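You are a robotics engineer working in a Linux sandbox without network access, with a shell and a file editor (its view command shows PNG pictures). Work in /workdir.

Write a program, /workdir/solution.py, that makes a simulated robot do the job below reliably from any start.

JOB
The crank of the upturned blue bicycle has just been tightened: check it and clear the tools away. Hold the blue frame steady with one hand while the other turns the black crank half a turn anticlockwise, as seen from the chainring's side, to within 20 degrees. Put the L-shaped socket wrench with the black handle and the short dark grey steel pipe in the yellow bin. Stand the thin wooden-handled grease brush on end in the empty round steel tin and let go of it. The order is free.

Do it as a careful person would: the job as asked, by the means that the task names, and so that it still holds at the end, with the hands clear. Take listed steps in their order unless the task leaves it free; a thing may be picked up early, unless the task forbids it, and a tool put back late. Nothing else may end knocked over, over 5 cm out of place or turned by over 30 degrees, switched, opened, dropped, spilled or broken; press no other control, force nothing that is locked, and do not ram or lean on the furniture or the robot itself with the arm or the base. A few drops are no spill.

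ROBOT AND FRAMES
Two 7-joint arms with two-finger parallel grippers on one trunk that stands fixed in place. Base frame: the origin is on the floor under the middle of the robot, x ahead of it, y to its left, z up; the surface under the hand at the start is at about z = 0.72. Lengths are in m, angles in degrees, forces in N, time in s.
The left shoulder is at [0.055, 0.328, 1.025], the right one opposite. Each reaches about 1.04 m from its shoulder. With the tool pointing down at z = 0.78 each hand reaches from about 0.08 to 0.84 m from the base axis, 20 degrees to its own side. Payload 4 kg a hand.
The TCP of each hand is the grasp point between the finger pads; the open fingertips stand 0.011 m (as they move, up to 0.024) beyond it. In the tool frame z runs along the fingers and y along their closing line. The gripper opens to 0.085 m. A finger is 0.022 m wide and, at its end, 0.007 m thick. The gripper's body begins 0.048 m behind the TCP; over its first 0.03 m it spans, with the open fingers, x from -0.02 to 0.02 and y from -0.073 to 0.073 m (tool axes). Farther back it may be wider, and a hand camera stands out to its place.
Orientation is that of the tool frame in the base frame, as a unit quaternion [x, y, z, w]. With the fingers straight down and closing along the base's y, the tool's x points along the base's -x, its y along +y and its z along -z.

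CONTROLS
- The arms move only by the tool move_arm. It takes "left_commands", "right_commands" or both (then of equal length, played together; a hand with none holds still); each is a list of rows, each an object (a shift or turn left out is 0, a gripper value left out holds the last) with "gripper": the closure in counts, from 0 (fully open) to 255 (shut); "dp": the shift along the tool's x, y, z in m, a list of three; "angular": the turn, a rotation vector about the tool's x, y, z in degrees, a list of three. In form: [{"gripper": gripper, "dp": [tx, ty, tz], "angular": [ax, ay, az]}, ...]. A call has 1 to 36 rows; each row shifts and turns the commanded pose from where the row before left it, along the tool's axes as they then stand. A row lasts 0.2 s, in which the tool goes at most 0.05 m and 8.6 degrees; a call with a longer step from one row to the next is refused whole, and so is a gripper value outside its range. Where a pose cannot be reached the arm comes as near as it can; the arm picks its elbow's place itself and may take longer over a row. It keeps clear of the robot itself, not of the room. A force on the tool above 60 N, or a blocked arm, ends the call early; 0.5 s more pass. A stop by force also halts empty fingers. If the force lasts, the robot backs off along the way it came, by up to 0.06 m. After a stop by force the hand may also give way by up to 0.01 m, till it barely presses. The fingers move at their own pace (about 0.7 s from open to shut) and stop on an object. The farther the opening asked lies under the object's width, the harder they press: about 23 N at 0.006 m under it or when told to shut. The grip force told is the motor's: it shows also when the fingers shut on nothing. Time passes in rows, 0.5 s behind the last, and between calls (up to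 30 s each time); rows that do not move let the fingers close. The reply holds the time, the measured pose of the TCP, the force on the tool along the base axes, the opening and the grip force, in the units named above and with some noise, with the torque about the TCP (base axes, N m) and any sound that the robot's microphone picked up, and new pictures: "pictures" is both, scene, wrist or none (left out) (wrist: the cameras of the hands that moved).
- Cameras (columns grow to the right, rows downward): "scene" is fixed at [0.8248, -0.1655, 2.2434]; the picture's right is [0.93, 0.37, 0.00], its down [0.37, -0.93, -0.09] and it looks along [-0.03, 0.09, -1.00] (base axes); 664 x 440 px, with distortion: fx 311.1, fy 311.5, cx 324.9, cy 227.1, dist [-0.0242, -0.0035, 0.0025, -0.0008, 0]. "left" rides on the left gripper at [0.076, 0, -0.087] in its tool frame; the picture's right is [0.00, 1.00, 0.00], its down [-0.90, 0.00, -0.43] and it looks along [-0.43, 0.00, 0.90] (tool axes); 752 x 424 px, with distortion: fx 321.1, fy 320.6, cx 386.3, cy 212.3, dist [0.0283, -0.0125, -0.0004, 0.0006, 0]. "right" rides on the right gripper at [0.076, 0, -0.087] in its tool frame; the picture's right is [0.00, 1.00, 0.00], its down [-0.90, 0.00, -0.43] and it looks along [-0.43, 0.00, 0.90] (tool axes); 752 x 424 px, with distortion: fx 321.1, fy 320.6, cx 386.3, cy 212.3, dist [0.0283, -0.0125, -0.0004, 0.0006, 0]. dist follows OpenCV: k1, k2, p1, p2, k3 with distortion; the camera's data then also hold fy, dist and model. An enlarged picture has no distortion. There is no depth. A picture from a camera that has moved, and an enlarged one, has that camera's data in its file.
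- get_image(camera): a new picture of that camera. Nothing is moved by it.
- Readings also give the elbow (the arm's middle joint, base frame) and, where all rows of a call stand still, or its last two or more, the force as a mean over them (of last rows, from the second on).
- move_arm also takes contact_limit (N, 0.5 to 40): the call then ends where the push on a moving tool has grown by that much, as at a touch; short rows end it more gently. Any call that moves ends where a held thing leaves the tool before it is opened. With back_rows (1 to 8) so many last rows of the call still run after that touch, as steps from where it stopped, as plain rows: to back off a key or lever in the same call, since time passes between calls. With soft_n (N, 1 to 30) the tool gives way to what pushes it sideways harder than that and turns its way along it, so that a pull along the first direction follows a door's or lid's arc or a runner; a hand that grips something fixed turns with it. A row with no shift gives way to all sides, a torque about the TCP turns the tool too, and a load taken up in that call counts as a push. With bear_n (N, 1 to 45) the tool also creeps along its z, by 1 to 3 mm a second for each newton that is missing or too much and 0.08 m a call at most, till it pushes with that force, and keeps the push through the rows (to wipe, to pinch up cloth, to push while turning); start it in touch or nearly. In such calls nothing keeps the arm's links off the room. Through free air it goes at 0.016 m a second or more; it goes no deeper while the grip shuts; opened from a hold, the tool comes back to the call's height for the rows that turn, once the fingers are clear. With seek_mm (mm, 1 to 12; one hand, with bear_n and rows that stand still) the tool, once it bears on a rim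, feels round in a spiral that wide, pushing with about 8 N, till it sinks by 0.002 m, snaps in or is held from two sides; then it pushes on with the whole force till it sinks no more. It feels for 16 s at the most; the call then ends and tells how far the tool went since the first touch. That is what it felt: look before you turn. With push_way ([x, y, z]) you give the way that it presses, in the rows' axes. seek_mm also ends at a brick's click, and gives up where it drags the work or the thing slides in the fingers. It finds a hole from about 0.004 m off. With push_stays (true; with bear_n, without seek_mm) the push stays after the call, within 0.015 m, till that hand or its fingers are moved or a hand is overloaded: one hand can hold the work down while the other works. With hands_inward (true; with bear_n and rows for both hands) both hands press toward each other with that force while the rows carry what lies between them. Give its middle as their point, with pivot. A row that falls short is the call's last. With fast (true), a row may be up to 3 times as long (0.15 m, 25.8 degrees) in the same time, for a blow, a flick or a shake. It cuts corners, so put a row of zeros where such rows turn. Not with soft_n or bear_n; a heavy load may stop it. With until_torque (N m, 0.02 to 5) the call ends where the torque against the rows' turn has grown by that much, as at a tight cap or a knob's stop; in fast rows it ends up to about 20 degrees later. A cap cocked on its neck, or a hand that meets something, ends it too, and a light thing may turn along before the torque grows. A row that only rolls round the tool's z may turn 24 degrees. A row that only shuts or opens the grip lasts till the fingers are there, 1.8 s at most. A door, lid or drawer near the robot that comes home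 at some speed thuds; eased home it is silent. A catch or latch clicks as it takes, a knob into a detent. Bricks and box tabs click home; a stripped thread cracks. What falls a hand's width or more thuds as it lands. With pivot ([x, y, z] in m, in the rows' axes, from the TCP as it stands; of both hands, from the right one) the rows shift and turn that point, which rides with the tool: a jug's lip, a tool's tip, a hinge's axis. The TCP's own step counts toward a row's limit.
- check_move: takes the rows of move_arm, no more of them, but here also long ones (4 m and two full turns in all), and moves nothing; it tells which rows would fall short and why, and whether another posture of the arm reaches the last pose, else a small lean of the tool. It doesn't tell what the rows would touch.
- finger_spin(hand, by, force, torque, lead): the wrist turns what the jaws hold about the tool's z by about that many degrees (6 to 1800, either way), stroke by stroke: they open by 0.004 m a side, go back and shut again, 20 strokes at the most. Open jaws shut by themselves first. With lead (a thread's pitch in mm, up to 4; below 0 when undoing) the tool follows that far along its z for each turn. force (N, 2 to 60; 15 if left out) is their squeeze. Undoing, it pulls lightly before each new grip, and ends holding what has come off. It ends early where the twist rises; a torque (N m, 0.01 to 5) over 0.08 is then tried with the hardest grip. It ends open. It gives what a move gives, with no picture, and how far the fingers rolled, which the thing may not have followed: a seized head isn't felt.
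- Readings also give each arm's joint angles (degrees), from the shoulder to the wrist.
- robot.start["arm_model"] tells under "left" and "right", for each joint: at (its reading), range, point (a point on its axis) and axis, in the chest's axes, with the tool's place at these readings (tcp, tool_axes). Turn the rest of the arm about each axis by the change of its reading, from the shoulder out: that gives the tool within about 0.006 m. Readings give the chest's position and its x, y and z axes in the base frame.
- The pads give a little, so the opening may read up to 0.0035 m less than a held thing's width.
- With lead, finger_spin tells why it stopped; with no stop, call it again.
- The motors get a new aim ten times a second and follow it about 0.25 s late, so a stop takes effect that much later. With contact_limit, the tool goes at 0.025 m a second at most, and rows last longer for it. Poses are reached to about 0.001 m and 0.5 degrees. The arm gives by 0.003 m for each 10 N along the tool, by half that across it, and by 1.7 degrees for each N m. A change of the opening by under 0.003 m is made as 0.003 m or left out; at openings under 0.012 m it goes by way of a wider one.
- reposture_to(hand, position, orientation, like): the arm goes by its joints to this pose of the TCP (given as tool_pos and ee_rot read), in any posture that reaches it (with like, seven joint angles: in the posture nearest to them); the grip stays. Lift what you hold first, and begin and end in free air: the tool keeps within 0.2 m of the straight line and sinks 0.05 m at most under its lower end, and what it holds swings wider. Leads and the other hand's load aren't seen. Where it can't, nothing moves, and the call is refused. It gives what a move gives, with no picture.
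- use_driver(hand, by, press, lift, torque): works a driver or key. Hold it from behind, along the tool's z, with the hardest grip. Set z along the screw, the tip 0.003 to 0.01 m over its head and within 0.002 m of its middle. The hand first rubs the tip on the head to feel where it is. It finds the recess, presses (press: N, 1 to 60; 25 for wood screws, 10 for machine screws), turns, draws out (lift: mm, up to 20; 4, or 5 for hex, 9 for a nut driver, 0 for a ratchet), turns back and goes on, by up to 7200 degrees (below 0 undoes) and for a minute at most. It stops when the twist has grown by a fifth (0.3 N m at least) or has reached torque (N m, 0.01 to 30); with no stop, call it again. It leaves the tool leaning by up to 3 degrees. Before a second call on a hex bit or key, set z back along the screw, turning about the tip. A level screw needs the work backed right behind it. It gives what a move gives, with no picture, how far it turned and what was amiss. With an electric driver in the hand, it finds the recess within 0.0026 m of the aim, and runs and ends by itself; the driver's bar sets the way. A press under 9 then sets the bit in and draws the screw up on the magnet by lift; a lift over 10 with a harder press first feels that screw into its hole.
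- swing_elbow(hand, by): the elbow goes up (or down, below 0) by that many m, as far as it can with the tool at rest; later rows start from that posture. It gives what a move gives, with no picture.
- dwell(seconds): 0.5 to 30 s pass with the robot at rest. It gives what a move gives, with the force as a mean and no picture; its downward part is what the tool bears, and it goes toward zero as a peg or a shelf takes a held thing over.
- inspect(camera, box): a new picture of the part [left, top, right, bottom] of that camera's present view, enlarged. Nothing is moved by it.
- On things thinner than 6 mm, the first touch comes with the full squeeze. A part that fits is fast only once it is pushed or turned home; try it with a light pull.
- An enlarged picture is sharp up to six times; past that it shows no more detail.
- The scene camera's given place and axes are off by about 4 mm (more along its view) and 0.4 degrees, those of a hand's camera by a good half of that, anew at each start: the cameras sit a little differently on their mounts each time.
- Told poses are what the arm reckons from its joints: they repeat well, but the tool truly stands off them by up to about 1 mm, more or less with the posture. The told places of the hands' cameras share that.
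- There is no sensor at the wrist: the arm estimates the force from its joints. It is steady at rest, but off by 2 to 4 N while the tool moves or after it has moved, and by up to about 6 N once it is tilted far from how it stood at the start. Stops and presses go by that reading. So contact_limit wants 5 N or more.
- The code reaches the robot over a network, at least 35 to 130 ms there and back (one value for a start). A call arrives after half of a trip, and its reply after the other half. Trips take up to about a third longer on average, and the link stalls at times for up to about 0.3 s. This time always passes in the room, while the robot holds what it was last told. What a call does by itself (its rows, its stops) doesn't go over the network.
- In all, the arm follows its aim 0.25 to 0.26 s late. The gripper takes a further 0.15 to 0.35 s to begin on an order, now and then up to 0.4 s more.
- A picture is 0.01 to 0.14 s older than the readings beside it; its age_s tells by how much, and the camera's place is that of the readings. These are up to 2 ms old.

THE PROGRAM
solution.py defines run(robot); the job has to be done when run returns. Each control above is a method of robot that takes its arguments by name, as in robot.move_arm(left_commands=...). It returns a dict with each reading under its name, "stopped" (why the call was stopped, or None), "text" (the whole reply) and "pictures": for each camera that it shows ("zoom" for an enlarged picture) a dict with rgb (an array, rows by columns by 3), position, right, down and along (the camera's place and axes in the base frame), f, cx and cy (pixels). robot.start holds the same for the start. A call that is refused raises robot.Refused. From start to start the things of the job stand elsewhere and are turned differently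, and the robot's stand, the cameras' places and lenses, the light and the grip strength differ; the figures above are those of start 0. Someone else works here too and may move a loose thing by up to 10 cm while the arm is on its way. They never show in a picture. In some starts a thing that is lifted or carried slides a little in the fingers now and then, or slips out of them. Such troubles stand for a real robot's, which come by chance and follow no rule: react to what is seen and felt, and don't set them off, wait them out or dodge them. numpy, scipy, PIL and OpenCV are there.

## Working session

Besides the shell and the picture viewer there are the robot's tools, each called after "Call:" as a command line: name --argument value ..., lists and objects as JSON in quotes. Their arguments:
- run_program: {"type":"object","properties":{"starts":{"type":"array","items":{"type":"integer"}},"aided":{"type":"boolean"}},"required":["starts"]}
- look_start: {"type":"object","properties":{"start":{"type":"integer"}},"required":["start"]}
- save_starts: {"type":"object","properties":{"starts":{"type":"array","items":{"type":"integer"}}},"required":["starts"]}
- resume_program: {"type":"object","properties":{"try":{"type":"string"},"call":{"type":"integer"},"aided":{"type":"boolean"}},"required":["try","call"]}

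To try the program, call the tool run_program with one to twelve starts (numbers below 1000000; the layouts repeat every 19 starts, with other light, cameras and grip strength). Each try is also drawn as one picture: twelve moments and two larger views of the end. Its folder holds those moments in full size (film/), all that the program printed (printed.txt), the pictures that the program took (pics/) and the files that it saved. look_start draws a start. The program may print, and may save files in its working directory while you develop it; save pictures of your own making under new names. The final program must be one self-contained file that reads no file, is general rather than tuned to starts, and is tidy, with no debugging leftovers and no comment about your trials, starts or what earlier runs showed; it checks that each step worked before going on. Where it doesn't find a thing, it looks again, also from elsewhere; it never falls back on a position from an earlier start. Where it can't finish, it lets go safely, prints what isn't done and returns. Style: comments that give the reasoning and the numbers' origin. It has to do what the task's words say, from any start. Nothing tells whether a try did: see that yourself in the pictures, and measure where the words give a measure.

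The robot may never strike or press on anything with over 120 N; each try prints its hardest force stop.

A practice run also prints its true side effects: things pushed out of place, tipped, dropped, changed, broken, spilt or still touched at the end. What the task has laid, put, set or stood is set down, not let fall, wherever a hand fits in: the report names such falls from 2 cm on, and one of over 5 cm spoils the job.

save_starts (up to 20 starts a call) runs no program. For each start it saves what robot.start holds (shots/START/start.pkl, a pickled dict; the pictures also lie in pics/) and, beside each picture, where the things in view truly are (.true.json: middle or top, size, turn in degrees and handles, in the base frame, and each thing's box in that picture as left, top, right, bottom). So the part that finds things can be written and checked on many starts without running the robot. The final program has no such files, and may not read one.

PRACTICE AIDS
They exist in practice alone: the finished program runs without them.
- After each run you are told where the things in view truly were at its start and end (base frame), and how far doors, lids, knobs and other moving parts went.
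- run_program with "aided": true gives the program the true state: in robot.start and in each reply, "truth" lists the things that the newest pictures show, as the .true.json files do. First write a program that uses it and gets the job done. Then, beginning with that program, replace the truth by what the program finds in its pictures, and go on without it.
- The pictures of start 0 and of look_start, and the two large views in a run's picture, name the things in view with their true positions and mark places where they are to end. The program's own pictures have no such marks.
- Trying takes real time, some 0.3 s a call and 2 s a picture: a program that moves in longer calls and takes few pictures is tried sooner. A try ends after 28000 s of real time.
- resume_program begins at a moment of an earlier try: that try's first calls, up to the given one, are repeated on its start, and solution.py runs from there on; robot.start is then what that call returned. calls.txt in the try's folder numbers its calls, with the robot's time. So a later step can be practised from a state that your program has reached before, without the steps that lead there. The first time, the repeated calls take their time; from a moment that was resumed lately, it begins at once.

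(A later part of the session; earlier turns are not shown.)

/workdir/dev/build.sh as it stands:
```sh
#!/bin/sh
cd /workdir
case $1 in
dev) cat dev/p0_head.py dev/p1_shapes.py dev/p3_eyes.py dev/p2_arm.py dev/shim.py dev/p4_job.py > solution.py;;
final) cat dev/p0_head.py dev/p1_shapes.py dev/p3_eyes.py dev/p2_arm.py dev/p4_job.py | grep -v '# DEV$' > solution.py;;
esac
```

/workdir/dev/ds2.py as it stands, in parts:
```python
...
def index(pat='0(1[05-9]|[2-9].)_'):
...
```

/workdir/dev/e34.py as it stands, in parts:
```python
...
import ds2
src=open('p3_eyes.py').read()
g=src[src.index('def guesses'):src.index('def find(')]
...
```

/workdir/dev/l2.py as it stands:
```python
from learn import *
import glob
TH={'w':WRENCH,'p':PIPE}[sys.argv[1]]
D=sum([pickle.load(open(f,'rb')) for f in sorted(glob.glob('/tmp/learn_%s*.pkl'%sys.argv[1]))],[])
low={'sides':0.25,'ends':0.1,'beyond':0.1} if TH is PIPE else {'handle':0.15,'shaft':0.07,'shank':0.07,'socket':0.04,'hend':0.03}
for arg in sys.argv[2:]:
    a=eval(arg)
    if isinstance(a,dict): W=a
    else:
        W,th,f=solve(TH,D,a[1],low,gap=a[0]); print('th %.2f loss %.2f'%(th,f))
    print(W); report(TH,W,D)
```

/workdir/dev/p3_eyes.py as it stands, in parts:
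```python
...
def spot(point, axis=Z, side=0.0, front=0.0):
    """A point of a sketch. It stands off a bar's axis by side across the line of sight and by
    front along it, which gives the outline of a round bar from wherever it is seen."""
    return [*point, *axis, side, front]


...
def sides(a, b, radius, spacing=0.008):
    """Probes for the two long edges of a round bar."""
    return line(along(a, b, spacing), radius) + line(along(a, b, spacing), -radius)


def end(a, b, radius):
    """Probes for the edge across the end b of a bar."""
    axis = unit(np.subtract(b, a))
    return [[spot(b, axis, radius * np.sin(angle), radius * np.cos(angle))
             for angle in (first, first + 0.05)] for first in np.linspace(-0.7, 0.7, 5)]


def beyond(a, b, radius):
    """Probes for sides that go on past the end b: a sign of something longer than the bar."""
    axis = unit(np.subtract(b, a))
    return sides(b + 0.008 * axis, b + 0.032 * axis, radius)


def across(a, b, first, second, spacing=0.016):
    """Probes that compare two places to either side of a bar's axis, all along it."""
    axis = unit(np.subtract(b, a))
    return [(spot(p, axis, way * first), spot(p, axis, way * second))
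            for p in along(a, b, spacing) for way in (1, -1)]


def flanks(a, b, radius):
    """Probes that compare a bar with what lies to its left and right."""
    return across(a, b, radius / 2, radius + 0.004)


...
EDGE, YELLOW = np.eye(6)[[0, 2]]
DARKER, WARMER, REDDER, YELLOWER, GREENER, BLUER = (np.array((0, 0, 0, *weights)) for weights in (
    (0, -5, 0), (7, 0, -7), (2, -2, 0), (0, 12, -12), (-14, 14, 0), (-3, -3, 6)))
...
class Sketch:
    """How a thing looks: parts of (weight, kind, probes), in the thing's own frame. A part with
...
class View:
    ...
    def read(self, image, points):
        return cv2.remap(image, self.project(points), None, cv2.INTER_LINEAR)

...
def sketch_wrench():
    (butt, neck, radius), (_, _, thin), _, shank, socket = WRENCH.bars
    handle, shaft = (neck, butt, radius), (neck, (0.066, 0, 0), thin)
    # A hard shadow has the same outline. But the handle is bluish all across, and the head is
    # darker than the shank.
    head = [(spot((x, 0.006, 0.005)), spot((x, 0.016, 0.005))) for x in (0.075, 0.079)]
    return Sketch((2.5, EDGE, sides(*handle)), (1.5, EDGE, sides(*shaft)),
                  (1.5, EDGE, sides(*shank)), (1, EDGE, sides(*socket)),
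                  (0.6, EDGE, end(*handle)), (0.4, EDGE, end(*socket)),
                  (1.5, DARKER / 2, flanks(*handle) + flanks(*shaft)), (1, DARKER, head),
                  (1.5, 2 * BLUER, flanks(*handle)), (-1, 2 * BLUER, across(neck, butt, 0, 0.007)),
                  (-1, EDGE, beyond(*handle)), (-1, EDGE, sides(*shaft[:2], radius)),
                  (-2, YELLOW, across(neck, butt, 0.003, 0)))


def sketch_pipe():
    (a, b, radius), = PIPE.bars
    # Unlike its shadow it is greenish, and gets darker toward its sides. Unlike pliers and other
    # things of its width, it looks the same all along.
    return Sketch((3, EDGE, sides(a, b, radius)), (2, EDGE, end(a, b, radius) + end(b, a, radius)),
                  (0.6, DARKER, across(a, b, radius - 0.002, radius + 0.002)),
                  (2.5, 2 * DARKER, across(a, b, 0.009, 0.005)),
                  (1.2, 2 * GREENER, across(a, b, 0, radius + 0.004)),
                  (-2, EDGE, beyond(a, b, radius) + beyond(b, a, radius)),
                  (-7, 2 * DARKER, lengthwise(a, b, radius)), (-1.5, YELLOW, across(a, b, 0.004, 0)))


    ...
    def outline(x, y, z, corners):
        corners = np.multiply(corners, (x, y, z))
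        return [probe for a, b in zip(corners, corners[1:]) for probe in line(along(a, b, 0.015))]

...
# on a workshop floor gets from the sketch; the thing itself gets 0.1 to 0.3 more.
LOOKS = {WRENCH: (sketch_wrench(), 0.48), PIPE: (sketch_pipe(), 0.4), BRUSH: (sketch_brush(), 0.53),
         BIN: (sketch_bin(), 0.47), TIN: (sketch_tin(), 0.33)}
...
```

View /workdir/v/show.png

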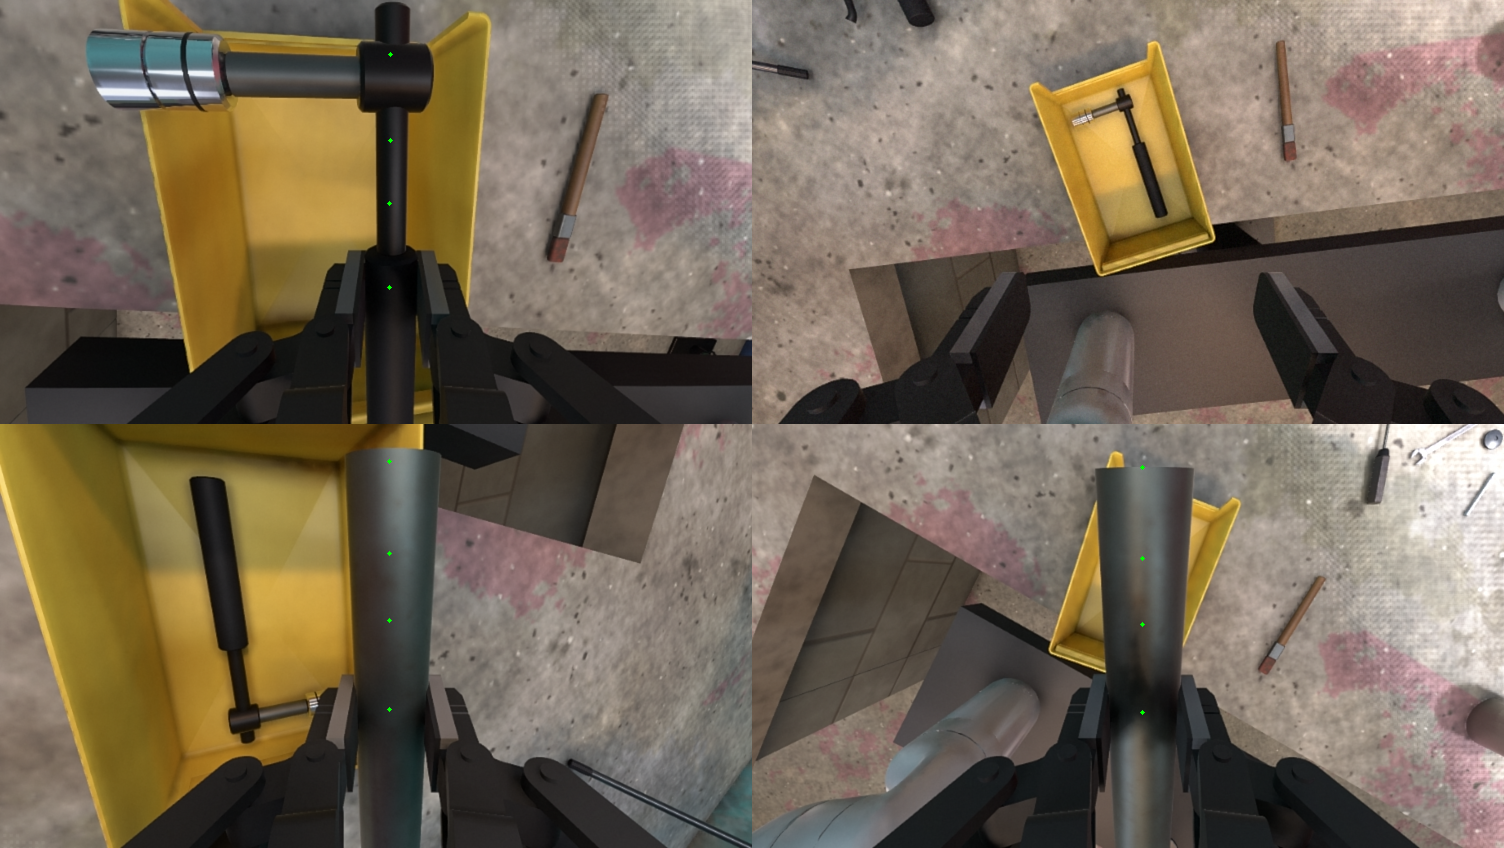

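```bash
cd /workdir/dev; python3 l2.py w "{'handle':2,'shaft':1,'shank':0.8,'socket':0.6,'hend':0.5,'neck':0.8,'shoulder':0.8,'hdark':1,'head':0.4,'blue':1.6,'green':-1.5,'steps2':-2,'yellow':-2,'wide':-0.5}" "{'handle':2.5,'shaft':1.2,'shank':1.2,'socket':0.8,'hend':0.6,'neck':0.6,'shoulder':0.8,'hdark':1,'head':0.6,'blue':1.8,'green':-1.5,'yellow':-2,'wide':-0.5}" "{'handle':2.5,'shaft':1.2,'shank':1.2,'socket':0.8,'hend':0.6,'send':0.3,'neck':0.6,'shoulder':0.8,'dark':1.2,'head':0.6,'blue':1.8,'green':-2,'yellow':-2,'wide':-1,'beyond':-1,'steps2':-2}" "{'handle':2.5,'shaft':1.5,'shank':1.5,'socket':1,'hend':0.6,'send':0.4,'shoulder':1,'dark':1.5,'head':1,'blue':2,'bluemid':-1,'green':-2,'yellow':-2,'wide':-1,'beyond':-1}" 2>&1 | cut -c1-330
```

```text
{'handle': 2, 'shaft': 1, 'shank': 0.8, 'socket': 0.6, 'hend': 0.5, 'neck': 0.8, 'shoulder': 0.8, 'hdark': 1, 'head': 0.4, 'blue': 1.6, 'green': -1.5, 'steps2': -2, 'yellow': -2, 'wide': -0.5}
 true 366 [0.49 0.53 0.59 0.63] 0.37:1_2016/004 0.43:2_1003/010 0.46:6_1012/010 0.46:1_76/010 0.47:0_76/010
 in bin 126 0.51:7_6/022 0.52:3_1003/130 0.52:3_1003/118
 watch 0.49:1_20/014 0.56:0_76/018 0.57:1_2016/018 0.57:8_16/011 0.57:7_3/011
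 false 0.35:8_11/009[0.73, -0.48] 0.35:8_14/009[0.72, -0.47] 0.32:1_20/009[0.74, -0.48] 0.32:1_2016/012[0.74, -0.53] 0.31:3_1003/130[0.7, -0.45]
 false part 0.42:1_2016/011[0.76, -0.2] 0.41:1_22/005[0.63, -0.39] 0.41:7_6/011[0.63, -0.39] 0.41:3_1006/009[0.64, 0.1] 0.40:1_2010/009[0.68, -0.54]
{'handle': 2.5, 'shaft': 1.2, 'shank': 1.2, 'socket': 0.8, 'hend': 0.6, 'neck': 0.6, 'shoulder': 0.8, 'hdark': 1, 'head': 0.6, 'blue': 1.8, 'green': -1.5, 'yellow': -2, 'wide': -0.5}
 true 366 [0.54 0.58 0.64 0.68] 0.43:1_2016/004 0.46:2_1003/010 0.50:1_76/010 0.50:0_76/010 0.53:1_69/016
 in bin 126 0.54:3_1003/118 0.54:3_1003/130 0.55:7_6/022
 watch 0.53:1_20/014 0.58:1_2016/014 0.61:0_76/018 0.62:0_76/022 0.62:1_2010/014
 false 0.42:8_11/009[0.73, -0.48] 0.40:8_14/009[0.72, -0.47] 0.37:1_20/009[0.74, -0.48] 0.37:2_1001/020[0.37, 0.05] 0.37:8_17/009[0.72, -0.47]
 false part 0.43:1_69/015[0.7, -0.46] 0.43:1_22/005[0.63, -0.39] 0.43:7_6/011[0.63, -0.39] 0.43:3_1003/118[0.36, 0.35] 0.42:3_1006/009[0.64, 0.1]
{'handle': 2.5, 'shaft': 1.2, 'shank': 1.2, 'socket': 0.8, 'hend': 0.6, 'send': 0.3, 'neck': 0.6, 'shoulder': 0.8, 'dark': 1.2, 'head': 0.6, 'blue': 1.8, 'green': -2, 'yellow': -2, 'wide': -1, 'beyond': -1, 'steps2': -2}
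 true 364 [0.46 0.5  0.58 0.61] 0.36:1_2016/004 0.40:2_1003/010 0.43:1_76/010 0.43:6_1012/010 0.43:0_76/010
 in bin 126 0.47:3_1003/130 0.48:3_1003/118 0.49:3_1003/139
 watch 0.52:1_20/014 0.54:0_76/018 0.54:1_2016/018 0.55:0_76/022 0.55:1_22/017
 false 0.33:8_11/009[0.73, -0.48] 0.32:8_17/009[0.72, -0.47] 0.32:8_14/009[0.72, -0.47] 0.32:7_7/021[0.37, 0.31] 0.31:1_88/033[0.54, 0.25]
 false part 0.43:1_22/005[0.63, -0.39] 0.42:2_1000/007[0.71, 0.62] 0.42:7_6/011[0.63, -0.39] 0.42:3_1003/066[0.62, -0.34] 0.41:6_1012/015[0.31, -0.7]
{'handle': 2.5, 'shaft': 1.5, 'shank': 1.5, 'socket': 1, 'hend': 0.6, 'send': 0.4, 'shoulder': 1, 'dark': 1.5, 'head': 1, 'blue': 2, 'bluemid': -1, 'green': -2, 'yellow': -2, 'wide': -1, 'beyond': -1}
 true 364 [0.47 0.51 0.59 0.64] 0.37:1_2016/004 0.38:2_1003/010 0.42:1_76/010 0.43:0_76/010 0.46:3_1003/118
 in bin 126 0.46:3_1003/118 0.46:3_1003/130 0.47:3_1003/139
 watch 0.58:0_76/022 0.58:0_76/018 0.60:1_2015/017 0.60:3_1003/026 0.61:1_2016/018
 false 0.41:8_11/009[0.73, -0.48] 0.40:8_17/009[0.72, -0.47] 0.39:9_34/009[0.72, -0.47] 0.39:3_1006/009[0.72, -0.46] 0.39:2_1002/009[0.72, -0.46]
 false part 0.47:0_76/010[0.57, -0.29] 0.46:2_1000/007[0.71, 0.62] 0.45:9_61/007[0.67, 0.68] 0.45:8_13/009[0.64, 0.1] 0.45:3_1006/009[0.64, 0.1]
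```

```bash
cd /workdir/dev; cp p3_eyes.py p3_eyes_v5.py; python3 - <<'E'
s=open('p3_eyes.py').read()
old=s[s.index("    # A hard shadow has the same outline."):s.index("def sketch_pipe():")]
new='''    # A hard shadow has the same outline. But the handle is bluish, never greenish as the pipe is,
    # and it is dark up to its shoulders; the head is darker than the shank.
    head = [(spot((x, 0.006, 0.005)), spot((x, 0.016, 0.005))) for x in (0.075, 0.079)]
    shoulders = [(spot((0.012, y, 0)), spot((0.021, y, 0))) for y in (-0.008, 0.008)]
    return Sketch((2.5, EDGE, sides(*handle)), (1.2, EDGE, end(*handle) + end(butt, neck, radius)),
                  (1.2, EDGE, sides(*shaft)), (1.2, EDGE, sides(*shank)), (0.8, EDGE, sides(*socket)),
                  (1, DARKER, flanks(*handle)), (1.4, DARKER, head + shoulders),
                  (1.8, 2 * BLUER, flanks(*handle)), (-1.5, GREENER, flanks(*handle)),
                  (-1, EDGE, beyond(*handle)), (-0.5, EDGE, sides(*shaft[:2], radius)),
                  (-2, YELLOW, across(neck, butt, 0.003, 0)))


'''
s=s.replace(old,new).replace("WRENCH: (sketch_wrench(), 0.48)","WRENCH: (sketch_wrench(), 0.43)")
open('p3_eyes.py','w').write(s)
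E
python3 e42.py w 2>&1 | cut -c1-900 > /tmp/e42.out
```

```text
Still running in the background as job /tmp/bash_jobs.1000/8612af98c2b4 (pid 11698).
```

```bash
cat /tmp/e42.out
```

```text
full 249 sure 246 time 1.92
 weak [('1_2016/004', 0.0), ('8_18/023', 0.02), ('2_1003/010', 0.04)]
 missed []
false [('1_22/006', 0.13, [0.68, -0.22], [-77.7, -1.7, -179.3]), ('1_20/006', 0.12, [0.68, -0.17], [-79.6, -1.5, -179.9]), ('1_2006/006', 0.11, [0.68, -0.17], [-80.9, -1.5, -179.2]), ('1_2015/006', 0.07, [0.68, -0.17], [-82.4, 1.0, -179.4]), ('1_69/004', 0.04, [0.73, -0.22], [-79.7, 1.6, -179.0]), ('1_2016/006', 0.03, [0.68, -0.22], [-77.4, -2.0, 179.6]), ('9_38/012', 0.01, [0.68, -0.17], [-81.0, 0.6, 179.1]), ('9_38/013', 0.01, [0.68, -0.17], [-81.8, 0.5, 179.4]), ('0_76/012', 0.01, [0.68, -0.17], [-81.1, 0.4, 179.6]), ('0_76/013', 0.01, [0.68, -0.17], [-81.1, 0.2, 179.8])]
watch 116 [('2_1003/020', 0.25), ('1_2016/018', 0.26), ('9_54/011', 0.27), ('0_76/022', 0.27), ('1_22/018', 0.27), ('0_76/018', 0.28)]
watch [[0.1, 0.1, 0.1], [2.3, 1.3, 0.6], [3.3, 3.0, 0.7]]
far [[0.2, 0.1, 0.1], [2.5, 2.2, 0.7], [9.7, 5.8, 2.3]]
```

```bash
cd /workdir/dev; python3 - <<'E'
s=open('p3_eyes.py').read()
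old=s[s.index("    return Sketch((2.5, EDGE, sides(*handle)), (1.2, EDGE, end(*handle)"):s.index("def sketch_pipe():")]
new='''    return Sketch((2.5, EDGE, sides(*handle)), (1, EDGE, end(*handle) + end(butt, neck, radius)),
                  (1.5, EDGE, sides(*shaft)), (1.5, EDGE, sides(*shank)), (1, EDGE, sides(*socket)),
                  (1, DARKER, flanks(*handle)), (1.4, DARKER, head + shoulders),
                  (1.8, 2 * BLUER, flanks(*handle)), (-1.5, GREENER, flanks(*handle)),
                  (-3, EDGE, beyond(*handle) + beyond(neck, butt, thin)),
                  (-0.5, EDGE, sides(*shaft[:2], radius)), (-2, YELLOW, across(neck, butt, 0.003, 0)))


'''
s=s.replace(old,new)
open('p3_eyes.py','w').write(s)
E
python3 e42.py w 2>&1 | cut -c1-900 > /tmp/e42.out; cat /tmp/e42.out
```

```text
Still running in the background as job /tmp/bash_jobs.1000/91aee84e5eaf (pid 11749).
```

```bash
cat /tmp/e42.out
```

```text
full 249 sure 245 time 1.98
 weak [('1_2016/004', 0.0), ('8_18/023', 0.01), ('2_1003/032', 0.03), ('2_1003/010', 0.04)]
 missed []
false [('9_38/012', 0.01, [0.68, -0.17], [-81.0, 0.7, 179.1]), ('9_38/013', 0.01, [0.68, -0.17], [-81.9, 0.4, 179.6]), ('0_76/012', 0.01, [0.68, -0.17], [-81.1, 0.4, 179.6]), ('0_95/012', 0.01, [0.68, -0.17], [-81.3, 0.0, -179.9]), ('2_1003/013', 0.01, [0.68, -0.17], [-81.4, 0.0, -180.0]), ('6_1012/014', 0.01, [0.68, -0.17], [-81.0, 0.0, -179.8]), ('1_20/006', 0.01, [0.68, -0.17], [-79.7, -1.8, -179.6]), ('1_20/007', 0.01, [0.68, -0.17], [-78.3, -1.5, -179.3]), ('1_2006/006', 0.01, [0.68, -0.17], [-80.8, -1.4, -179.3]), ('1_2006/007', 0.01, [0.68, -0.17], [-82.0, -2.0, -179.5])]
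watch 116 [('2_1003/020', 0.25), ('1_2016/018', 0.25), ('1_22/018', 0.25), ('9_54/011', 0.26), ('1_2015/017', 0.26), ('1_22/017', 0.26)]
watch [[0.1, 0.1, 0.1], [2.2, 1.3, 0.5], [3.4, 3.0, 0.7]]
far [[0.1, 0.1, 0.1], [2.7, 2.2, 0.7], [9.7, 6.0, 2.0]]
```

```bash
cd /workdir/dev; for f in p0_head p1_shapes p2_arm p3_eyes p4_job; do cp $f.py ${f}_v5.py; done; sh build.sh dev; python3 -c "import ast;ast.parse(open('/workdir/solution.py').read())"; echo ok
```

```text
ok
```

Call:
run_program --starts '[1014,1015,1016,1017,1018,1019,1020,1021,1022,1023]'

```text
start 1014: the program ran to its end; ended at 371 s after 154 calls; force stops 0; side effects: none; picture: runs/038_start1014/film.png
truly, at the start (base frame, m): bicycle frame middle [0.969, 0.11, 1.018], turned -90.0 degrees; crank middle [0.914, 0.061, 1.289], turned to -0.5 degrees (shut 0.0, open 360.0); socket wrench middle [0.753, -0.122, 0.73], turned -168.0 degrees; spares bin middle [0.414, 0.309, 0.782], turned 148.0 degrees; steel pipe middle [0.797, -0.184, 0.732], turned -157.0 degrees; grease brush middle [0.394, -0.092, 0.727], turned 172.0 degrees; open tin middle [0.28, -0.187, 0.757], turned 70.0 degrees
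truly, at the end (base frame, m): bicycle frame middle [0.969, 0.11, 1.018], turned -90.0 degrees; crank middle [0.91, 0.083, 1.278], turned to 180.3 degrees (shut 0.0, open 360.0); socket wrench middle [0.402, 0.316, 0.734], turned -121.0 degrees; spares bin middle [0.414, 0.309, 0.782], turned 148.0 degrees; steel pipe middle [0.379, 0.327, 0.747], turned -125.0 degrees; grease brush middle [0.249, -0.162, 0.807], turned -46.0 degrees; open tin middle [0.274, -0.184, 0.757], turned 68.0 degrees; pedal middle [0.363, -0.741, 0.73], turned -10.0 degrees
truly, parts that move: crank turns from 0 (shut) to 360 (open) degrees: -0.5 at the start, -1.4 to 180.3 on the way, 180.3 at the end; chain turns from -100 (shut) to 100 (open) degrees: 8.6 at the start, -9.1 to 8.6 on the way, -9.1 at the end; chain turns from -100 (shut) to 100 (open) degrees: 4.4 at the start, 4.4 to 4.6 on the way, 4.6 at the end; chain turns from -100 (shut) to 100 (open) degrees: 8.6 at the start, 8.6 to 8.8 on the way, 8.8 at the end; rear derailleur turns from -14 (shut) to 14 (open) degrees: -0.4 at the start, -1 to -0.4 on the way, -1 at the end; chain turns from -100 (shut) to 100 (open) degrees: -7.9 at the start, -7.9 to -7.4 on the way, -7.4 at the end; chain turns from -100 (shut) to 100 (open) degrees: 13.7 at the start, 13.7 to 13.7 on the way, 13.7 at the end; chain turns from -100 (shut) to 100 (open) degrees: 3.9 at the start, 3.6 to 3.9 on the way, 3.6 at the end
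Each step is seen to be done.

start 1015: the program ran to its end; ended at 433 s after 179 calls; force stops 0; side effects: none; picture: runs/038_start1015/film.png
truly, at the start (base frame, m): bicycle frame middle [1.019, 0.06, 1.018], turned -90.0 degrees; crank middle [0.964, 0.011, 1.289], turned to -0.5 degrees (shut 0.0, open 360.0); socket wrench middle [0.803, -0.172, 0.73], turned -168.0 degrees; spares bin middle [0.536, 0.377, 0.782], turned -82.0 degrees; steel pipe middle [0.847, -0.234, 0.732], turned -157.0 degrees; grease brush middle [0.382, -0.243, 0.727], turned -83.0 degrees; open tin middle [0.454, -0.032, 0.757], turned 175.0 degrees
truly, at the end (base frame, m): bicycle frame middle [1.023, 0.061, 1.018], turned -89.0 degrees; crank middle [0.964, 0.033, 1.278], turned to 179.8 degrees (shut 0.0, open 360.0); socket wrench middle [0.538, 0.392, 0.734], turned -172.0 degrees; spares bin middle [0.536, 0.377, 0.782], turned -82.0 degrees; steel pipe middle [0.516, 0.411, 0.736], turned -178.0 degrees; grease brush middle [0.446, 0.004, 0.807], turned -73.0 degrees; open tin middle [0.454, -0.029, 0.757], turned 177.0 degrees; black bicycle middle [0.566, 0.826, 1.161], turned -90.0 degrees
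truly, parts that move: crank turns from 0 (shut) to 360 (open) degrees: -0.5 at the start, -1.4 to 179.8 on the way, 179.8 at the end; chain turns from -100 (shut) to 100 (open) degrees: 4.4 at the start, 4.4 to 4.5 on the way, 4.5 at the end; chain turns from -100 (shut) to 100 (open) degrees: -3.3 at the start, -3.7 to -3.3 on the way, -3.7 at the end; chain turns from -100 (shut) to 100 (open) degrees: 8.6 at the start, 8.6 to 8.7 on the way, 8.7 at the end; chain turns from -100 (shut) to 100 (open) degrees: 0.8 at the start, 0.8 to 1.2 on the way, 1.2 at the end; chain turns from -100 (shut) to 100 (open) degrees: -4.7 at the start, -4.7 to -4.5 on the way, -4.5 at the end; chain turns from -100 (shut) to 100 (open) degrees: 0.4 at the start, 0.2 to 0.4 on the way, 0.2 at the end; chain turns from -100 (shut) to 100 (open) degrees: -7.2 at the start, -7.2 to -7.2 on the way, -7.2 at the end
Each step is seen to be done.

start 1016: the program ran to its end; ended at 421 s after 175 calls; force stops 0; side effects: none; picture: runs/038_start1016/film.png
truly, at the start (base frame, m): bicycle frame middle [0.969, 0.11, 1.018], turned -90.0 degrees; crank middle [0.914, 0.061, 1.289], turned to -0.5 degrees (shut 0.0, open 360.0); socket wrench middle [0.753, -0.122, 0.73], turned -168.0 degrees; spares bin middle [0.478, 0.372, 0.782], turned -45.0 degrees; steel pipe middle [0.797, -0.184, 0.732], turned -157.0 degrees; grease brush middle [0.477, -0.194, 0.727], turned 13.0 degrees; open tin middle [0.436, -0.419, 0.757], turned -118.0 degrees
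truly, at the end (base frame, m): bicycle frame middle [0.969, 0.11, 1.018], turned -90.0 degrees; crank middle [0.91, 0.083, 1.278], turned to 179.6 degrees (shut 0.0, open 360.0); socket wrench middle [0.465, 0.382, 0.734], turned -136.0 degrees; spares bin middle [0.478, 0.372, 0.782], turned -45.0 degrees; steel pipe middle [0.44, 0.392, 0.746], turned -138.0 degrees; grease brush middle [0.427, -0.459, 0.807], turned 88.0 degrees; open tin middle [0.434, -0.427, 0.757], turned -120.0 degrees; black bicycle middle [0.516, 0.876, 1.161], turned -90.0 degrees; pedal middle [0.363, -0.741, 0.73], turned -10.0 degrees
truly, parts that move: crank turns from 0 (shut) to 360 (open) degrees: -0.5 at the start, -1.4 to 179.6 on the way, 179.6 at the end; chain turns from -100 (shut) to 100 (open) degrees: 4.4 at the start, 4.4 to 4.6 on the way, 4.6 at the end; rear derailleur turns from -14 (shut) to 14 (open) degrees: -0.4 at the start, -1 to -0.4 on the way, -1 at the end; chain turns from -100 (shut) to 100 (open) degrees: 4.4 at the start, 4.4 to 4.6 on the way, 4.6 at the end; chain turns from -100 (shut) to 100 (open) degrees: -7.9 at the start, -7.9 to -7.9 on the way, -7.9 at the end; chain turns from -100 (shut) to 100 (open) degrees: 13.7 at the start, 13.7 to 13.7 on the way, 13.7 at the end; chain turns from -100 (shut) to 100 (open) degrees: 3.9 at the start, 3.6 to 3.9 on the way, 3.6 at the end; chain turns from -100 (shut) to 100 (open) degrees: 8.6 at the start, 8.6 to 8.8 on the way, 8.8 at the end
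Looking again: the grease brush left the fingers.
Each step is seen to be done.

start 1017: the program ran to its end; ended at 449 s after 203 calls; force stops 0; side effects: none; picture: runs/038_start1017/film.png
truly, at the start (base frame, m): bicycle frame middle [0.969, 0.06, 1.018], turned -90.0 degrees; crank middle [0.914, 0.011, 1.289], turned to -0.5 degrees (shut 0.0, open 360.0); socket wrench middle [0.753, -0.172, 0.73], turned -168.0 degrees; spares bin middle [0.338, 0.383, 0.782], turned 115.0 degrees; steel pipe middle [0.797, -0.234, 0.732], turned -157.0 degrees; grease brush middle [0.335, -0.219, 0.727], turned 1.0 degrees; open tin middle [0.435, -0.422, 0.757], turned 25.0 degrees
truly, at the end (base frame, m): bicycle frame middle [0.969, 0.06, 1.018], turned -90.0 degrees; crank middle [0.91, 0.033, 1.278], turned to 179.4 degrees (shut 0.0, open 360.0); socket wrench middle [0.337, 0.399, 0.734], turned -156.0 degrees; spares bin middle [0.338, 0.383, 0.782], turned 115.0 degrees; steel pipe middle [0.319, 0.421, 0.747], turned -158.0 degrees; grease brush middle [0.431, -0.457, 0.807], turned 74.0 degrees; open tin middle [0.436, -0.424, 0.757], turned 24.0 degrees; black bicycle middle [0.516, 0.826, 1.161], turned -90.0 degrees
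truly, parts that move: crank turns from 0 (shut) to 360 (open) degrees: -0.5 at the start, -0.9 to 179.4 on the way, 179.4 at the end; lower fork legs slides from 0 (shut) to 35 (open) mm: 0.5 at the start, 0.4 to 0.5 on the way, 0.4 at the end; rear derailleur turns from -14 (shut) to 14 (open) degrees: -0.4 at the start, -0.9 to -0.4 on the way, -0.9 at the end; chain turns from -100 (shut) to 100 (open) degrees: 13.7 at the start, 13.7 to 13.7 on the way, 13.7 at the end; chain turns from -100 (shut) to 100 (open) degrees: -7.9 at the start, -7.9 to -7.4 on the way, -7.4 at the end; chain turns from -100 (shut) to 100 (open) degrees: 3.9 at the start, 3.6 to 3.9 on the way, 3.6 at the end; chain turns from -100 (shut) to 100 (open) degrees: 4.4 at the start, 4.4 to 4.5 on the way, 4.5 at the end; chain turns from -100 (shut) to 100 (open) degrees: -3.3 at the start, -3.8 to -3.3 on the way, -3.8 at the end
Looking again: the left hand did not get to its place (out of reach).
Each step is seen to be done.

start 1018: the program ran to its end; ended at 399 s after 174 calls; force stops 0; side effects: none; picture: runs/038_start1018/film.png
truly, at the start (base frame, m): bicycle frame middle [0.969, 0.11, 1.018], turned -90.0 degrees; crank middle [0.914, 0.061, 1.289], turned to -0.5 degrees (shut 0.0, open 360.0); socket wrench middle [0.753, -0.122, 0.73], turned -168.0 degrees; spares bin middle [0.303, 0.158, 0.782], turned -165.0 degrees; steel pipe middle [0.797, -0.184, 0.732], turned -157.0 degrees; grease brush middle [0.517, 0.053, 0.727], turned 66.0 degrees; open tin middle [0.332, -0.202, 0.757], turned 78.0 degrees
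truly, at the end (base frame, m): bicycle frame middle [0.969, 0.11, 1.018], turned -90.0 degrees; crank middle [0.91, 0.083, 1.277], turned to 181.0 degrees (shut 0.0, open 360.0); socket wrench middle [0.29, 0.154, 0.734], turned -74.0 degrees; spares bin middle [0.303, 0.158, 0.782], turned -165.0 degrees; steel pipe middle [0.268, 0.152, 0.748], turned -82.0 degrees; grease brush middle [0.312, -0.235, 0.807], turned 48.0 degrees; open tin middle [0.331, -0.207, 0.757], turned 76.0 degrees; black bicycle middle [0.516, 0.876, 1.161], turned -90.0 degrees; pedal middle [0.363, -0.741, 0.73], turned -10.0 degrees
truly, parts that move: crank turns from 0 (shut) to 360 (open) degrees: -0.5 at the start, -1.4 to 181 on the way, 181 at the end; chain turns from -100 (shut) to 100 (open) degrees: 8.6 at the start, -3.5 to 8.6 on the way, -3.5 at the end; chain turns from -100 (shut) to 100 (open) degrees: 4.4 at the start, 4.4 to 4.6 on the way, 4.6 at the end; chain turns from -100 (shut) to 100 (open) degrees: 8.6 at the start, 8.6 to 8.8 on the way, 8.8 at the end; rear derailleur turns from -14 (shut) to 14 (open) degrees: -0.4 at the start, -1 to -0.4 on the way, -1 at the end; chain turns from -100 (shut) to 100 (open) degrees: -7.9 at the start, -7.9 to -7.9 on the way, -7.9 at the end; chain turns from -100 (shut) to 100 (open) degrees: 13.7 at the start, 13.7 to 13.7 on the way, 13.7 at the end; chain turns from -100 (shut) to 100 (open) degrees: 3.9 at the start, 3.6 to 3.9 on the way, 3.6 at the end
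Looking again: the grease brush is no longer where it was.
Each step is seen to be done.

start 1019: the program ran to its end; ended at 411 s after 175 calls; force stops 0; side effects: none; picture: runs/038_start1019/film.png
truly, at the start (base frame, m): bicycle frame middle [1.019, 0.06, 1.018], turned -90.0 degrees; crank middle [0.964, 0.011, 1.289], turned to -0.5 degrees (shut 0.0, open 360.0); socket wrench middle [0.803, -0.172, 0.73], turned -168.0 degrees; spares bin middle [0.445, 0.162, 0.782], turned -66.0 degrees; steel pipe middle [0.847, -0.234, 0.732], turned -157.0 degrees; grease brush middle [0.388, -0.062, 0.727], turned -63.0 degrees; open tin middle [0.587, -0.082, 0.757], turned -7.0 degrees
truly, at the end (base frame, m): bicycle frame middle [1.022, 0.061, 1.018], turned -90.0 degrees; crank middle [0.962, 0.033, 1.278], turned to 179.9 degrees (shut 0.0, open 360.0); socket wrench middle [0.439, 0.177, 0.734], turned -156.0 degrees; spares bin middle [0.445, 0.162, 0.782], turned -66.0 degrees; steel pipe middle [0.416, 0.195, 0.746], turned -159.0 degrees; grease brush middle [0.588, -0.044, 0.807], turned -82.0 degrees; open tin middle [0.587, -0.077, 0.757], turned -7.0 degrees; black bicycle middle [0.566, 0.826, 1.161], turned -90.0 degrees
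truly, parts that move: crank turns from 0 (shut) to 360 (open) degrees: -0.5 at the start, -1.5 to 179.9 on the way, 179.9 at the end; chain turns from -100 (shut) to 100 (open) degrees: 4.4 at the start, 4.4 to 4.5 on the way, 4.5 at the end; chain turns from -100 (shut) to 100 (open) degrees: -3.3 at the start, -3.7 to -3.3 on the way, -3.7 at the end; chain turns from -100 (shut) to 100 (open) degrees: 8.6 at the start, 8.6 to 8.7 on the way, 8.7 at the end; chain turns from -100 (shut) to 100 (open) degrees: -5.7 at the start, -5.8 to -5.7 on the way, -5.8 at the end; chain turns from -100 (shut) to 100 (open) degrees: 0.8 at the start, 0.8 to 1.2 on the way, 1.2 at the end; chain turns from -100 (shut) to 100 (open) degrees: -4.7 at the start, -4.7 to -4.5 on the way, -4.5 at the end; chain turns from -100 (shut) to 100 (open) degrees: 0.4 at the start, 0.2 to 0.4 on the way, 0.2 at the end
Looking again: the grease brush is no longer where it was.
Each step is seen to be done.

start 1020: the program ran to its end; ended at 376 s after 156 calls; force stops 0; side effects: none; picture: runs/038_start1020/film.png
truly, at the start (base frame, m): bicycle frame middle [0.969, 0.11, 1.018], turned -90.0 degrees; crank middle [0.914, 0.061, 1.289], turned to -0.5 degrees (shut 0.0, open 360.0); socket wrench middle [0.753, -0.122, 0.73], turned -168.0 degrees; spares bin middle [0.349, 0.0, 0.782], turned 89.0 degrees; steel pipe middle [0.797, -0.184, 0.732], turned -157.0 degrees; grease brush middle [0.373, -0.25, 0.727], turned 115.0 degrees; open tin middle [0.557, -0.034, 0.757], turned -20.0 degrees
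truly, at the end (base frame, m): bicycle frame middle [0.969, 0.11, 1.018], turned -90.0 degrees; crank middle [0.91, 0.083, 1.278], turned to 180.8 degrees (shut 0.0, open 360.0); socket wrench middle [0.356, 0.013, 0.734], turned -180.0 degrees; spares bin middle [0.349, 0.0, 0.782], turned 89.0 degrees; steel pipe middle [0.361, 0.041, 0.748], turned -5.0 degrees; grease brush middle [0.548, 0.002, 0.807], turned -77.0 degrees; open tin middle [0.555, -0.031, 0.757], turned -23.0 degrees; black bicycle middle [0.516, 0.876, 1.161], turned -90.0 degrees; pedal middle [0.363, -0.741, 0.73], turned -10.0 degrees
truly, parts that move: crank turns from 0 (shut) to 360 (open) degrees: -0.5 at the start, -1.4 to 180.8 on the way, 180.8 at the end; chain turns from -100 (shut) to 100 (open) degrees: 8.6 at the start, -3.6 to 8.6 on the way, -3.6 at the end; chain turns from -100 (shut) to 100 (open) degrees: 4.4 at the start, 4.4 to 4.6 on the way, 4.6 at the end; chain turns from -100 (shut) to 100 (open) degrees: 8.6 at the start, 8.6 to 8.8 on the way, 8.8 at the end; rear derailleur turns from -14 (shut) to 14 (open) degrees: -0.4 at the start, -1 to -0.4 on the way, -1 at the end; chain turns from -100 (shut) to 100 (open) degrees: -7.9 at the start, -7.9 to -7.4 on the way, -7.4 at the end; chain turns from -100 (shut) to 100 (open) degrees: 13.7 at the start, 13.7 to 13.7 on the way, 13.7 at the end; chain turns from -100 (shut) to 100 (open) degrees: 3.9 at the start, 3.6 to 3.9 on the way, 3.6 at the end
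Each step is seen to be done.

start 1021: the program ran to its end; ended at 387 s after 162 calls; force stops 0; side effects: none; picture: runs/038_start1021/film.png
truly, at the start (base frame, m): bicycle frame middle [0.969, 0.11, 1.018], turned -90.0 degrees; crank middle [0.914, 0.061, 1.289], turned to -0.5 degrees (shut 0.0, open 360.0); socket wrench middle [0.753, -0.122, 0.73], turned -168.0 degrees; spares bin middle [0.438, 0.163, 0.782], turned -20.0 degrees; steel pipe middle [0.797, -0.184, 0.732], turned -157.0 degrees; grease brush middle [0.379, -0.251, 0.727], turned 116.0 degrees; open tin middle [0.471, -0.067, 0.757], turned 34.0 degrees
truly, at the end (base frame, m): bicycle frame middle [0.97, 0.11, 1.018], turned -90.0 degrees; crank middle [0.91, 0.083, 1.278], turned to 178.8 degrees (shut 0.0, open 360.0); socket wrench middle [0.427, 0.168, 0.734], turned -109.0 degrees; spares bin middle [0.438, 0.163, 0.782], turned -20.0 degrees; steel pipe middle [0.401, 0.18, 0.748], turned -113.0 degrees; grease brush middle [0.465, -0.03, 0.807], turned -84.0 degrees; open tin middle [0.47, -0.063, 0.757], turned 33.0 degrees; black bicycle middle [0.516, 0.876, 1.161], turned -90.0 degrees; pedal middle [0.363, -0.741, 0.73], turned -10.0 degrees
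truly, parts that move: crank turns from 0 (shut) to 360 (open) degrees: -0.5 at the start, -1.4 to 178.8 on the way, 178.8 at the end; chain turns from -100 (shut) to 100 (open) degrees: 8.6 at the start, -9.1 to 8.6 on the way, -2.2 at the end; chain turns from -100 (shut) to 100 (open) degrees: 4.4 at the start, 4.4 to 4.6 on the way, 4.6 at the end; chain turns from -100 (shut) to 100 (open) degrees: 8.6 at the start, 8.6 to 8.8 on the way, 8.8 at the end; rear derailleur turns from -14 (shut) to 14 (open) degrees: -0.4 at the start, -1 to -0.4 on the way, -1 at the end; chain turns from -100 (shut) to 100 (open) degrees: -7.9 at the start, -7.9 to -7.9 on the way, -7.9 at the end; chain turns from -100 (shut) to 100 (open) degrees: 13.7 at the start, 13.7 to 13.7 on the way, 13.7 at the end; chain turns from -100 (shut) to 100 (open) degrees: 3.9 at the start, 3.6 to 3.9 on the way, 3.6 at the end
Each step is seen to be done.

start 1022: the program ran to its end; ended at 480 s after 218 calls; force stops 0; side effects: none; picture: runs/038_start1022/film.png
truly, at the start (base frame, m): bicycle frame middle [0.969, 0.11, 1.018], turned -90.0 degrees; crank middle [0.914, 0.061, 1.289], turned to -0.5 degrees (shut 0.0, open 360.0); socket wrench middle [0.753, -0.122, 0.73], turned -168.0 degrees; spares bin middle [0.413, 0.33, 0.782], turned -86.0 degrees; steel pipe middle [0.797, -0.184, 0.732], turned -157.0 degrees; grease brush middle [0.473, -0.053, 0.727], turned -89.0 degrees; open tin middle [0.376, -0.363, 0.757], turned 178.0 degrees
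truly, at the end (base frame, m): bicycle frame middle [0.969, 0.11, 1.018], turned -90.0 degrees; crank middle [0.91, 0.083, 1.277], turned to 181.6 degrees (shut 0.0, open 360.0); socket wrench middle [0.412, 0.337, 0.734], turned 5.0 degrees; spares bin middle [0.413, 0.33, 0.782], turned -86.0 degrees; steel pipe middle [0.398, 0.329, 0.746], turned -176.0 degrees; grease brush middle [0.363, -0.402, 0.807], turned 56.0 degrees; open tin middle [0.375, -0.371, 0.757], turned 176.0 degrees; pedal middle [0.363, -0.741, 0.73], turned -10.0 degrees
truly, parts that move: crank turns from 0 (shut) to 360 (open) degrees: -0.5 at the start, -1.4 to 181.6 on the way, 181.6 at the end; chain turns from -100 (shut) to 100 (open) degrees: 8.6 at the start, -9.1 to 8.6 on the way, -9.1 at the end; chain turns from -100 (shut) to 100 (open) degrees: 4.4 at the start, 4.4 to 4.6 on the way, 4.6 at the end; chain turns from -100 (shut) to 100 (open) degrees: 8.6 at the start, 8.6 to 8.8 on the way, 8.8 at the end; rear derailleur turns from -14 (shut) to 14 (open) degrees: -0.4 at the start, -1 to -0.4 on the way, -1 at the end; chain turns from -100 (shut) to 100 (open) degrees: -7.9 at the start, -7.9 to -7.4 on the way, -7.4 at the end; chain turns from -100 (shut) to 100 (open) degrees: 13.7 at the start, 13.7 to 13.7 on the way, 13.7 at the end; chain turns from -100 (shut) to 100 (open) degrees: 3.9 at the start, 3.9 to 3.9 on the way, 3.9 at the end
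Looking again: the grease brush left the fingers.
Looking again: the grease brush is no longer where it was.
Looking again: the grease brush left the fingers.
Each step is seen to be done.

start 1023: the program ran to its end; ended at 404 s after 165 calls; force stops 0; side effects: none; picture: runs/038_start1023/film.png
truly, at the start (base frame, m): bicycle frame middle [0.969, 0.06, 1.018], turned -90.0 degrees; crank middle [0.914, 0.011, 1.289], turned to -0.5 degrees (shut 0.0, open 360.0); socket wrench middle [0.753, -0.172, 0.73], turned -168.0 degrees; spares bin middle [0.335, 0.217, 0.782], turned -56.0 degrees; steel pipe middle [0.797, -0.234, 0.732], turned -157.0 degrees; grease brush middle [0.321, -0.144, 0.727], turned -24.0 degrees; open tin middle [0.357, -0.257, 0.757], turned 38.0 degrees
truly, at the end (base frame, m): bicycle frame middle [0.969, 0.06, 1.018], turned -90.0 degrees; crank middle [0.91, 0.033, 1.278], turned to 180.6 degrees (shut 0.0, open 360.0); socket wrench middle [0.329, 0.23, 0.734], turned -146.0 degrees; spares bin middle [0.335, 0.217, 0.782], turned -56.0 degrees; steel pipe middle [0.316, 0.255, 0.748], turned -149.0 degrees; grease brush middle [0.327, -0.28, 0.807], turned 31.0 degrees; open tin middle [0.354, -0.259, 0.757], turned 39.0 degrees; black bicycle middle [0.516, 0.826, 1.161], turned -90.0 degrees
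truly, parts that move: crank turns from 0 (shut) to 360 (open) degrees: -0.5 at the start, -0.9 to 180.6 on the way, 180.6 at the end; lower fork legs slides from 0 (shut) to 35 (open) mm: 0.5 at the start, 0.4 to 0.5 on the way, 0.4 at the end; rear derailleur turns from -14 (shut) to 14 (open) degrees: -0.4 at the start, -0.4 to -0.4 on the way, -0.4 at the end; chain turns from -100 (shut) to 100 (open) degrees: 13.7 at the start, 13.7 to 13.7 on the way, 13.7 at the end; chain turns from -100 (shut) to 100 (open) degrees: -7.9 at the start, -7.9 to -7.9 on the way, -7.9 at the end; chain turns from -100 (shut) to 100 (open) degrees: 3.9 at the start, 3.6 to 3.9 on the way, 3.6 at the end; chain turns from -100 (shut) to 100 (open) degrees: 4.4 at the start, 4.4 to 4.5 on the way, 4.5 at the end; chain turns from -100 (shut) to 100 (open) degrees: -3.3 at the start, -3.8 to -3.3 on the way, -3.8 at the end
Looking again: the grease brush is no longer where it was.
Each step is seen to be done.
```

```bash
cd /workdir; grep -n -B22 -A22 "did not get to" runs/038_start1017/log.txt | cut -c1-190; grep -h "stayed" runs/038_*/log.txt | tr '\n' ';'
```

```text
152-  find grease brush | [0.337, -0.217] 1 0.82 0.82 | [0.337, -0.2171] 1 0.82 0.82
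153-   #114 t=298 move l n=1 cl [0.2765, -0.2188, 0.7895] q 87 52 14 81 16 45 -90 F [1.6, 0.2, -1.7] o 0.0255 0.0 
154-   #115 t=300 move l n=2 cl [0.2936, -0.2173, 0.7479] q 86 56 14 82 16 40 -91 F [1.8, -0.3, 0.1] o 0.0255 0.2 
155-   #116 t=302 move l n=1 [0.293, -0.2188, 0.7482] q 86 56 14 81 15 41 -91 F [1.8, 2.3, -2.4] o 0.0128 32.7 
156-   #117 t=303 move l n=4 [0.293, -0.2173, 0.7878] q 85 52 14 81 15 45 -89 F [1.2, 0.4, -5.7] o 0.0128 33.0 
157-  view 24 take<clear_away cpu 43
158-  hold grease brush -0.002 0.51 0.41
159-   #119 t=304 move l n=4 [0.293, -0.2178, 0.9048] q 85 43 13 75 14 59 -84 F [0.1, 1.0, -2.4] o 0.0128 33.0 
160-   #120 t=305 move l n=1 [0.2929, -0.2174, 0.9303] q 85 41 13 73 14 62 -83 F [1.0, 2.3, -2.6] o 0.0128 32.2 
161-   #121 t=307 move l n=6 [0.3594, -0.3732, 0.93] q 75 57 3 41 16 65 -48 F [0.2, 2.0, -1.4] o 0.0128 33.2 
162-   #122 t=308 move l n=1 [0.3594, -0.3731, 0.9242] q 75 57 3 42 16 63 -48 F [2.4, 2.5, -2.1] o 0.0128 32.3 
163-  view 25 look_down<stand_in_tin cpu 43
164-  hold grease brush 0.0 0.6 0.6
165-  find steel tin | [0.436, -0.4193] -4 0.61 0.67 | [0.4357, -0.419] -4 0.62 0.67
166-   #124 t=310 move l n=4 [0.3594, -0.3727, 1.0173] q 74 57 3 25 15 80 -43 F [1.2, 0.3, -2.1] o 0.0128 32.6 
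167-   #125 t=311 move l n=19 [0.3715, -0.3792, 1.0172] q 67 65 -1 4 4 92 -49 F [1.0, 1.7, -3.6] o 0.0128 33.0 
168-   #126 t=312 move l n=2 [0.3715, -0.3792, 1.0173] q 67 65 -1 4 4 92 -49 F [1.1, 2.0, -3.6] o 0.0128 32.3 
169-   #refused reposture_to it found no way there; nothing moved
170-   #127 t=314 move l n=15 [0.3725, -0.3794, 1.0148] q 66 66 -1 3 2 93 -52 F [-0.6, 0.2, -1.5] o 0.0128 32.9 
171-   #128 t=314 move l n=2 [0.3725, -0.3795, 1.0149] q 66 66 -1 3 2 93 -52 F [-0.5, 0.4, -1.5] o 0.0128 33.3 
172-   #129 t=316 move l n=14 [0.3767, -0.3804, 1.0093] q 64 67 1 2 -5 93 -56 F [1.9, 1.1, -2.4] o 0.0128 32.9 
173-   #130 t=317 move l n=2 [0.3767, -0.3804, 1.0097] q 64 67 1 2 -5 93 -56 F [1.9, 1.0, -2.5] o 0.0128 33.0 
174:Looking again: the left hand did not get to its place (out of reach).
175-   #131 t=323 move l n=15 [0.4883, -0.0359, 0.9451] q 63 46 24 63 4 80 -105 F [-1.3, -0.4, -2.3] o 0.0128 32.7 
176-   #132 t=324 move l n=2 [0.4888, -0.036, 0.9052] q 63 48 24 67 4 74 -106 F [0.2, 2.7, -1.1] o 0.0128 32.5 
177-   #133 t=329 move l n=3 cl [0.4882, -0.036, 0.7873] q 63 56 23 73 2 60 -109 F [-0.1, -0.7, -0.8] o 0.0128 33.0 
178-   #134 t=332 move l n=2 cl [0.4877, -0.036, 0.7483] q 63 60 23 73 1 56 -110 F [0.5, 1.2, -0.5] o 0.0125 33.6 stopped in row 2 (left hand): the force on the tool changed by as much as wa
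179-   #135 t=333 move l n=1 [0.488, -0.0365, 0.7484] q 63 60 23 73 1 57 -110 F [0.2, 1.0, 0.0] o 0.02 0.0 
180-   #136 t=335 move l n=9 [0.4901, -0.0365, 0.9049] q 63 48 25 66 3 74 -106 F [0.5, 0.9, -2.6] o 0.02 0.1 
181-   #137 t=337 move l n=1 [0.4896, -0.0369, 0.905] q 63 48 25 66 3 75 -106 F [-0.5, 0.4, -0.6] o 0.0853 0.0 
182-   #138 t=337 move l n=1 [0.4896, -0.037, 0.9455] q 63 46 25 63 4 80 -105 F [-0.6, -0.9, -2.6] o 0.0853 0.0 
183-   #139 t=340 repo l n=0 [0.4741, -0.0109, 1.0308] q 52 30 12 70 6 78 -67 F [0.6, -0.6, -3.3] o 0.0853 0.0 
184-   #140 t=343 repo l n=0 [0.4593, 0.0148, 1.1162] q 42 17 0 76 7 74 -27 F [1.8, 1.6, -2.2] o 0.0853 0.0 
185-  view 26 look_down<search cpu 46
186-  find grease brush | [0.5078, 0.003] 61 0.66 1.00 | [0.5076, 0.003] 61 0.66 1.00
187-  plan grease brush place_in_tin left 0.25 [[0.866, -0.0, 0.5], [0.03, -0.0, 0.042]]
188-   #142 t=346 move l n=1 [0.4593, 0.0147, 1.1161] q 42 17 0 76 7 74 -27 F [1.5, 1.4, -2.5] o 0.0252 0.1 
189-   #143 t=349 repo l n=0 [0.4607, -0.0336, 1.0303] q 58 34 16 65 5 83 -70 F [0.8, 0.9, 0.3] o 0.0252 0.1 
190-   #144 t=352 repo l n=0 [0.4608, -0.0828, 0.9445] q 71 54 32 52 3 90 -110 F [-0.1, -0.5, -1.1] o 0.0252 0.1 
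191-   #145 t=352 move l n=1 [0.4607, -0.0822, 0.905] q 72 56 32 56 2 84 -111 F [-0.3, 0.1, -2.5] o 0.0252 0.1 
192-  view 27 watch<take cpu 47
193-  find grease brush | [0.5093, -0.001] 59 0.75 1.00 | [0.5092, -0.001] 59 0.75 1.00
194-  view 28 watch<take cpu 48
195-  find grease brush | [0.509, -0.0015] 59 0.75 1.00 | [0.509, -0.0014] 59 0.75 1.00
196-   #148 t=359 move l n=4 cl [0.4725, -0.0607, 0.7864] q 71 62 30 66 2 67 -112 F [-0.4, -0.9, -0.8] o 0.0252 0.1 
  view 26 tin_has_stayed<stand_in_tin cpu 44;  stayed 0.14 0.006;  view 29 tin_has_stayed<stand_in_tin cpu 55;  stayed 0.07 0.0038;  view 30 tin_has_stayed<stand_in_tin cpu 47;  stayed 0.1 0.0053;  view 34 tin_has_stayed<stand_in_tin cpu 51;  stayed 0.03 0.0005;  view 32 tin_has_stayed<stand_in_tin cpu 48;  stayed 0.17 0.0061;  view 30 tin_has_stayed<stand_in_tin cpu 47;  stayed 0.19 0.0071;  view 27 tin_has_stayed<stand_in_tin cpu 43;  stayed 0.1 0.0082;  view 26 tin_has_stayed<stand_in_tin cpu 43;  stayed 0.07 0.0024;  view 39 tin_has_stayed<stand_in_tin cpu 56;  stayed 0.02 0.008;  view 28 tin_has_stayed<stand_in_tin cpu 44;  stayed 0.13 0.0028;
```

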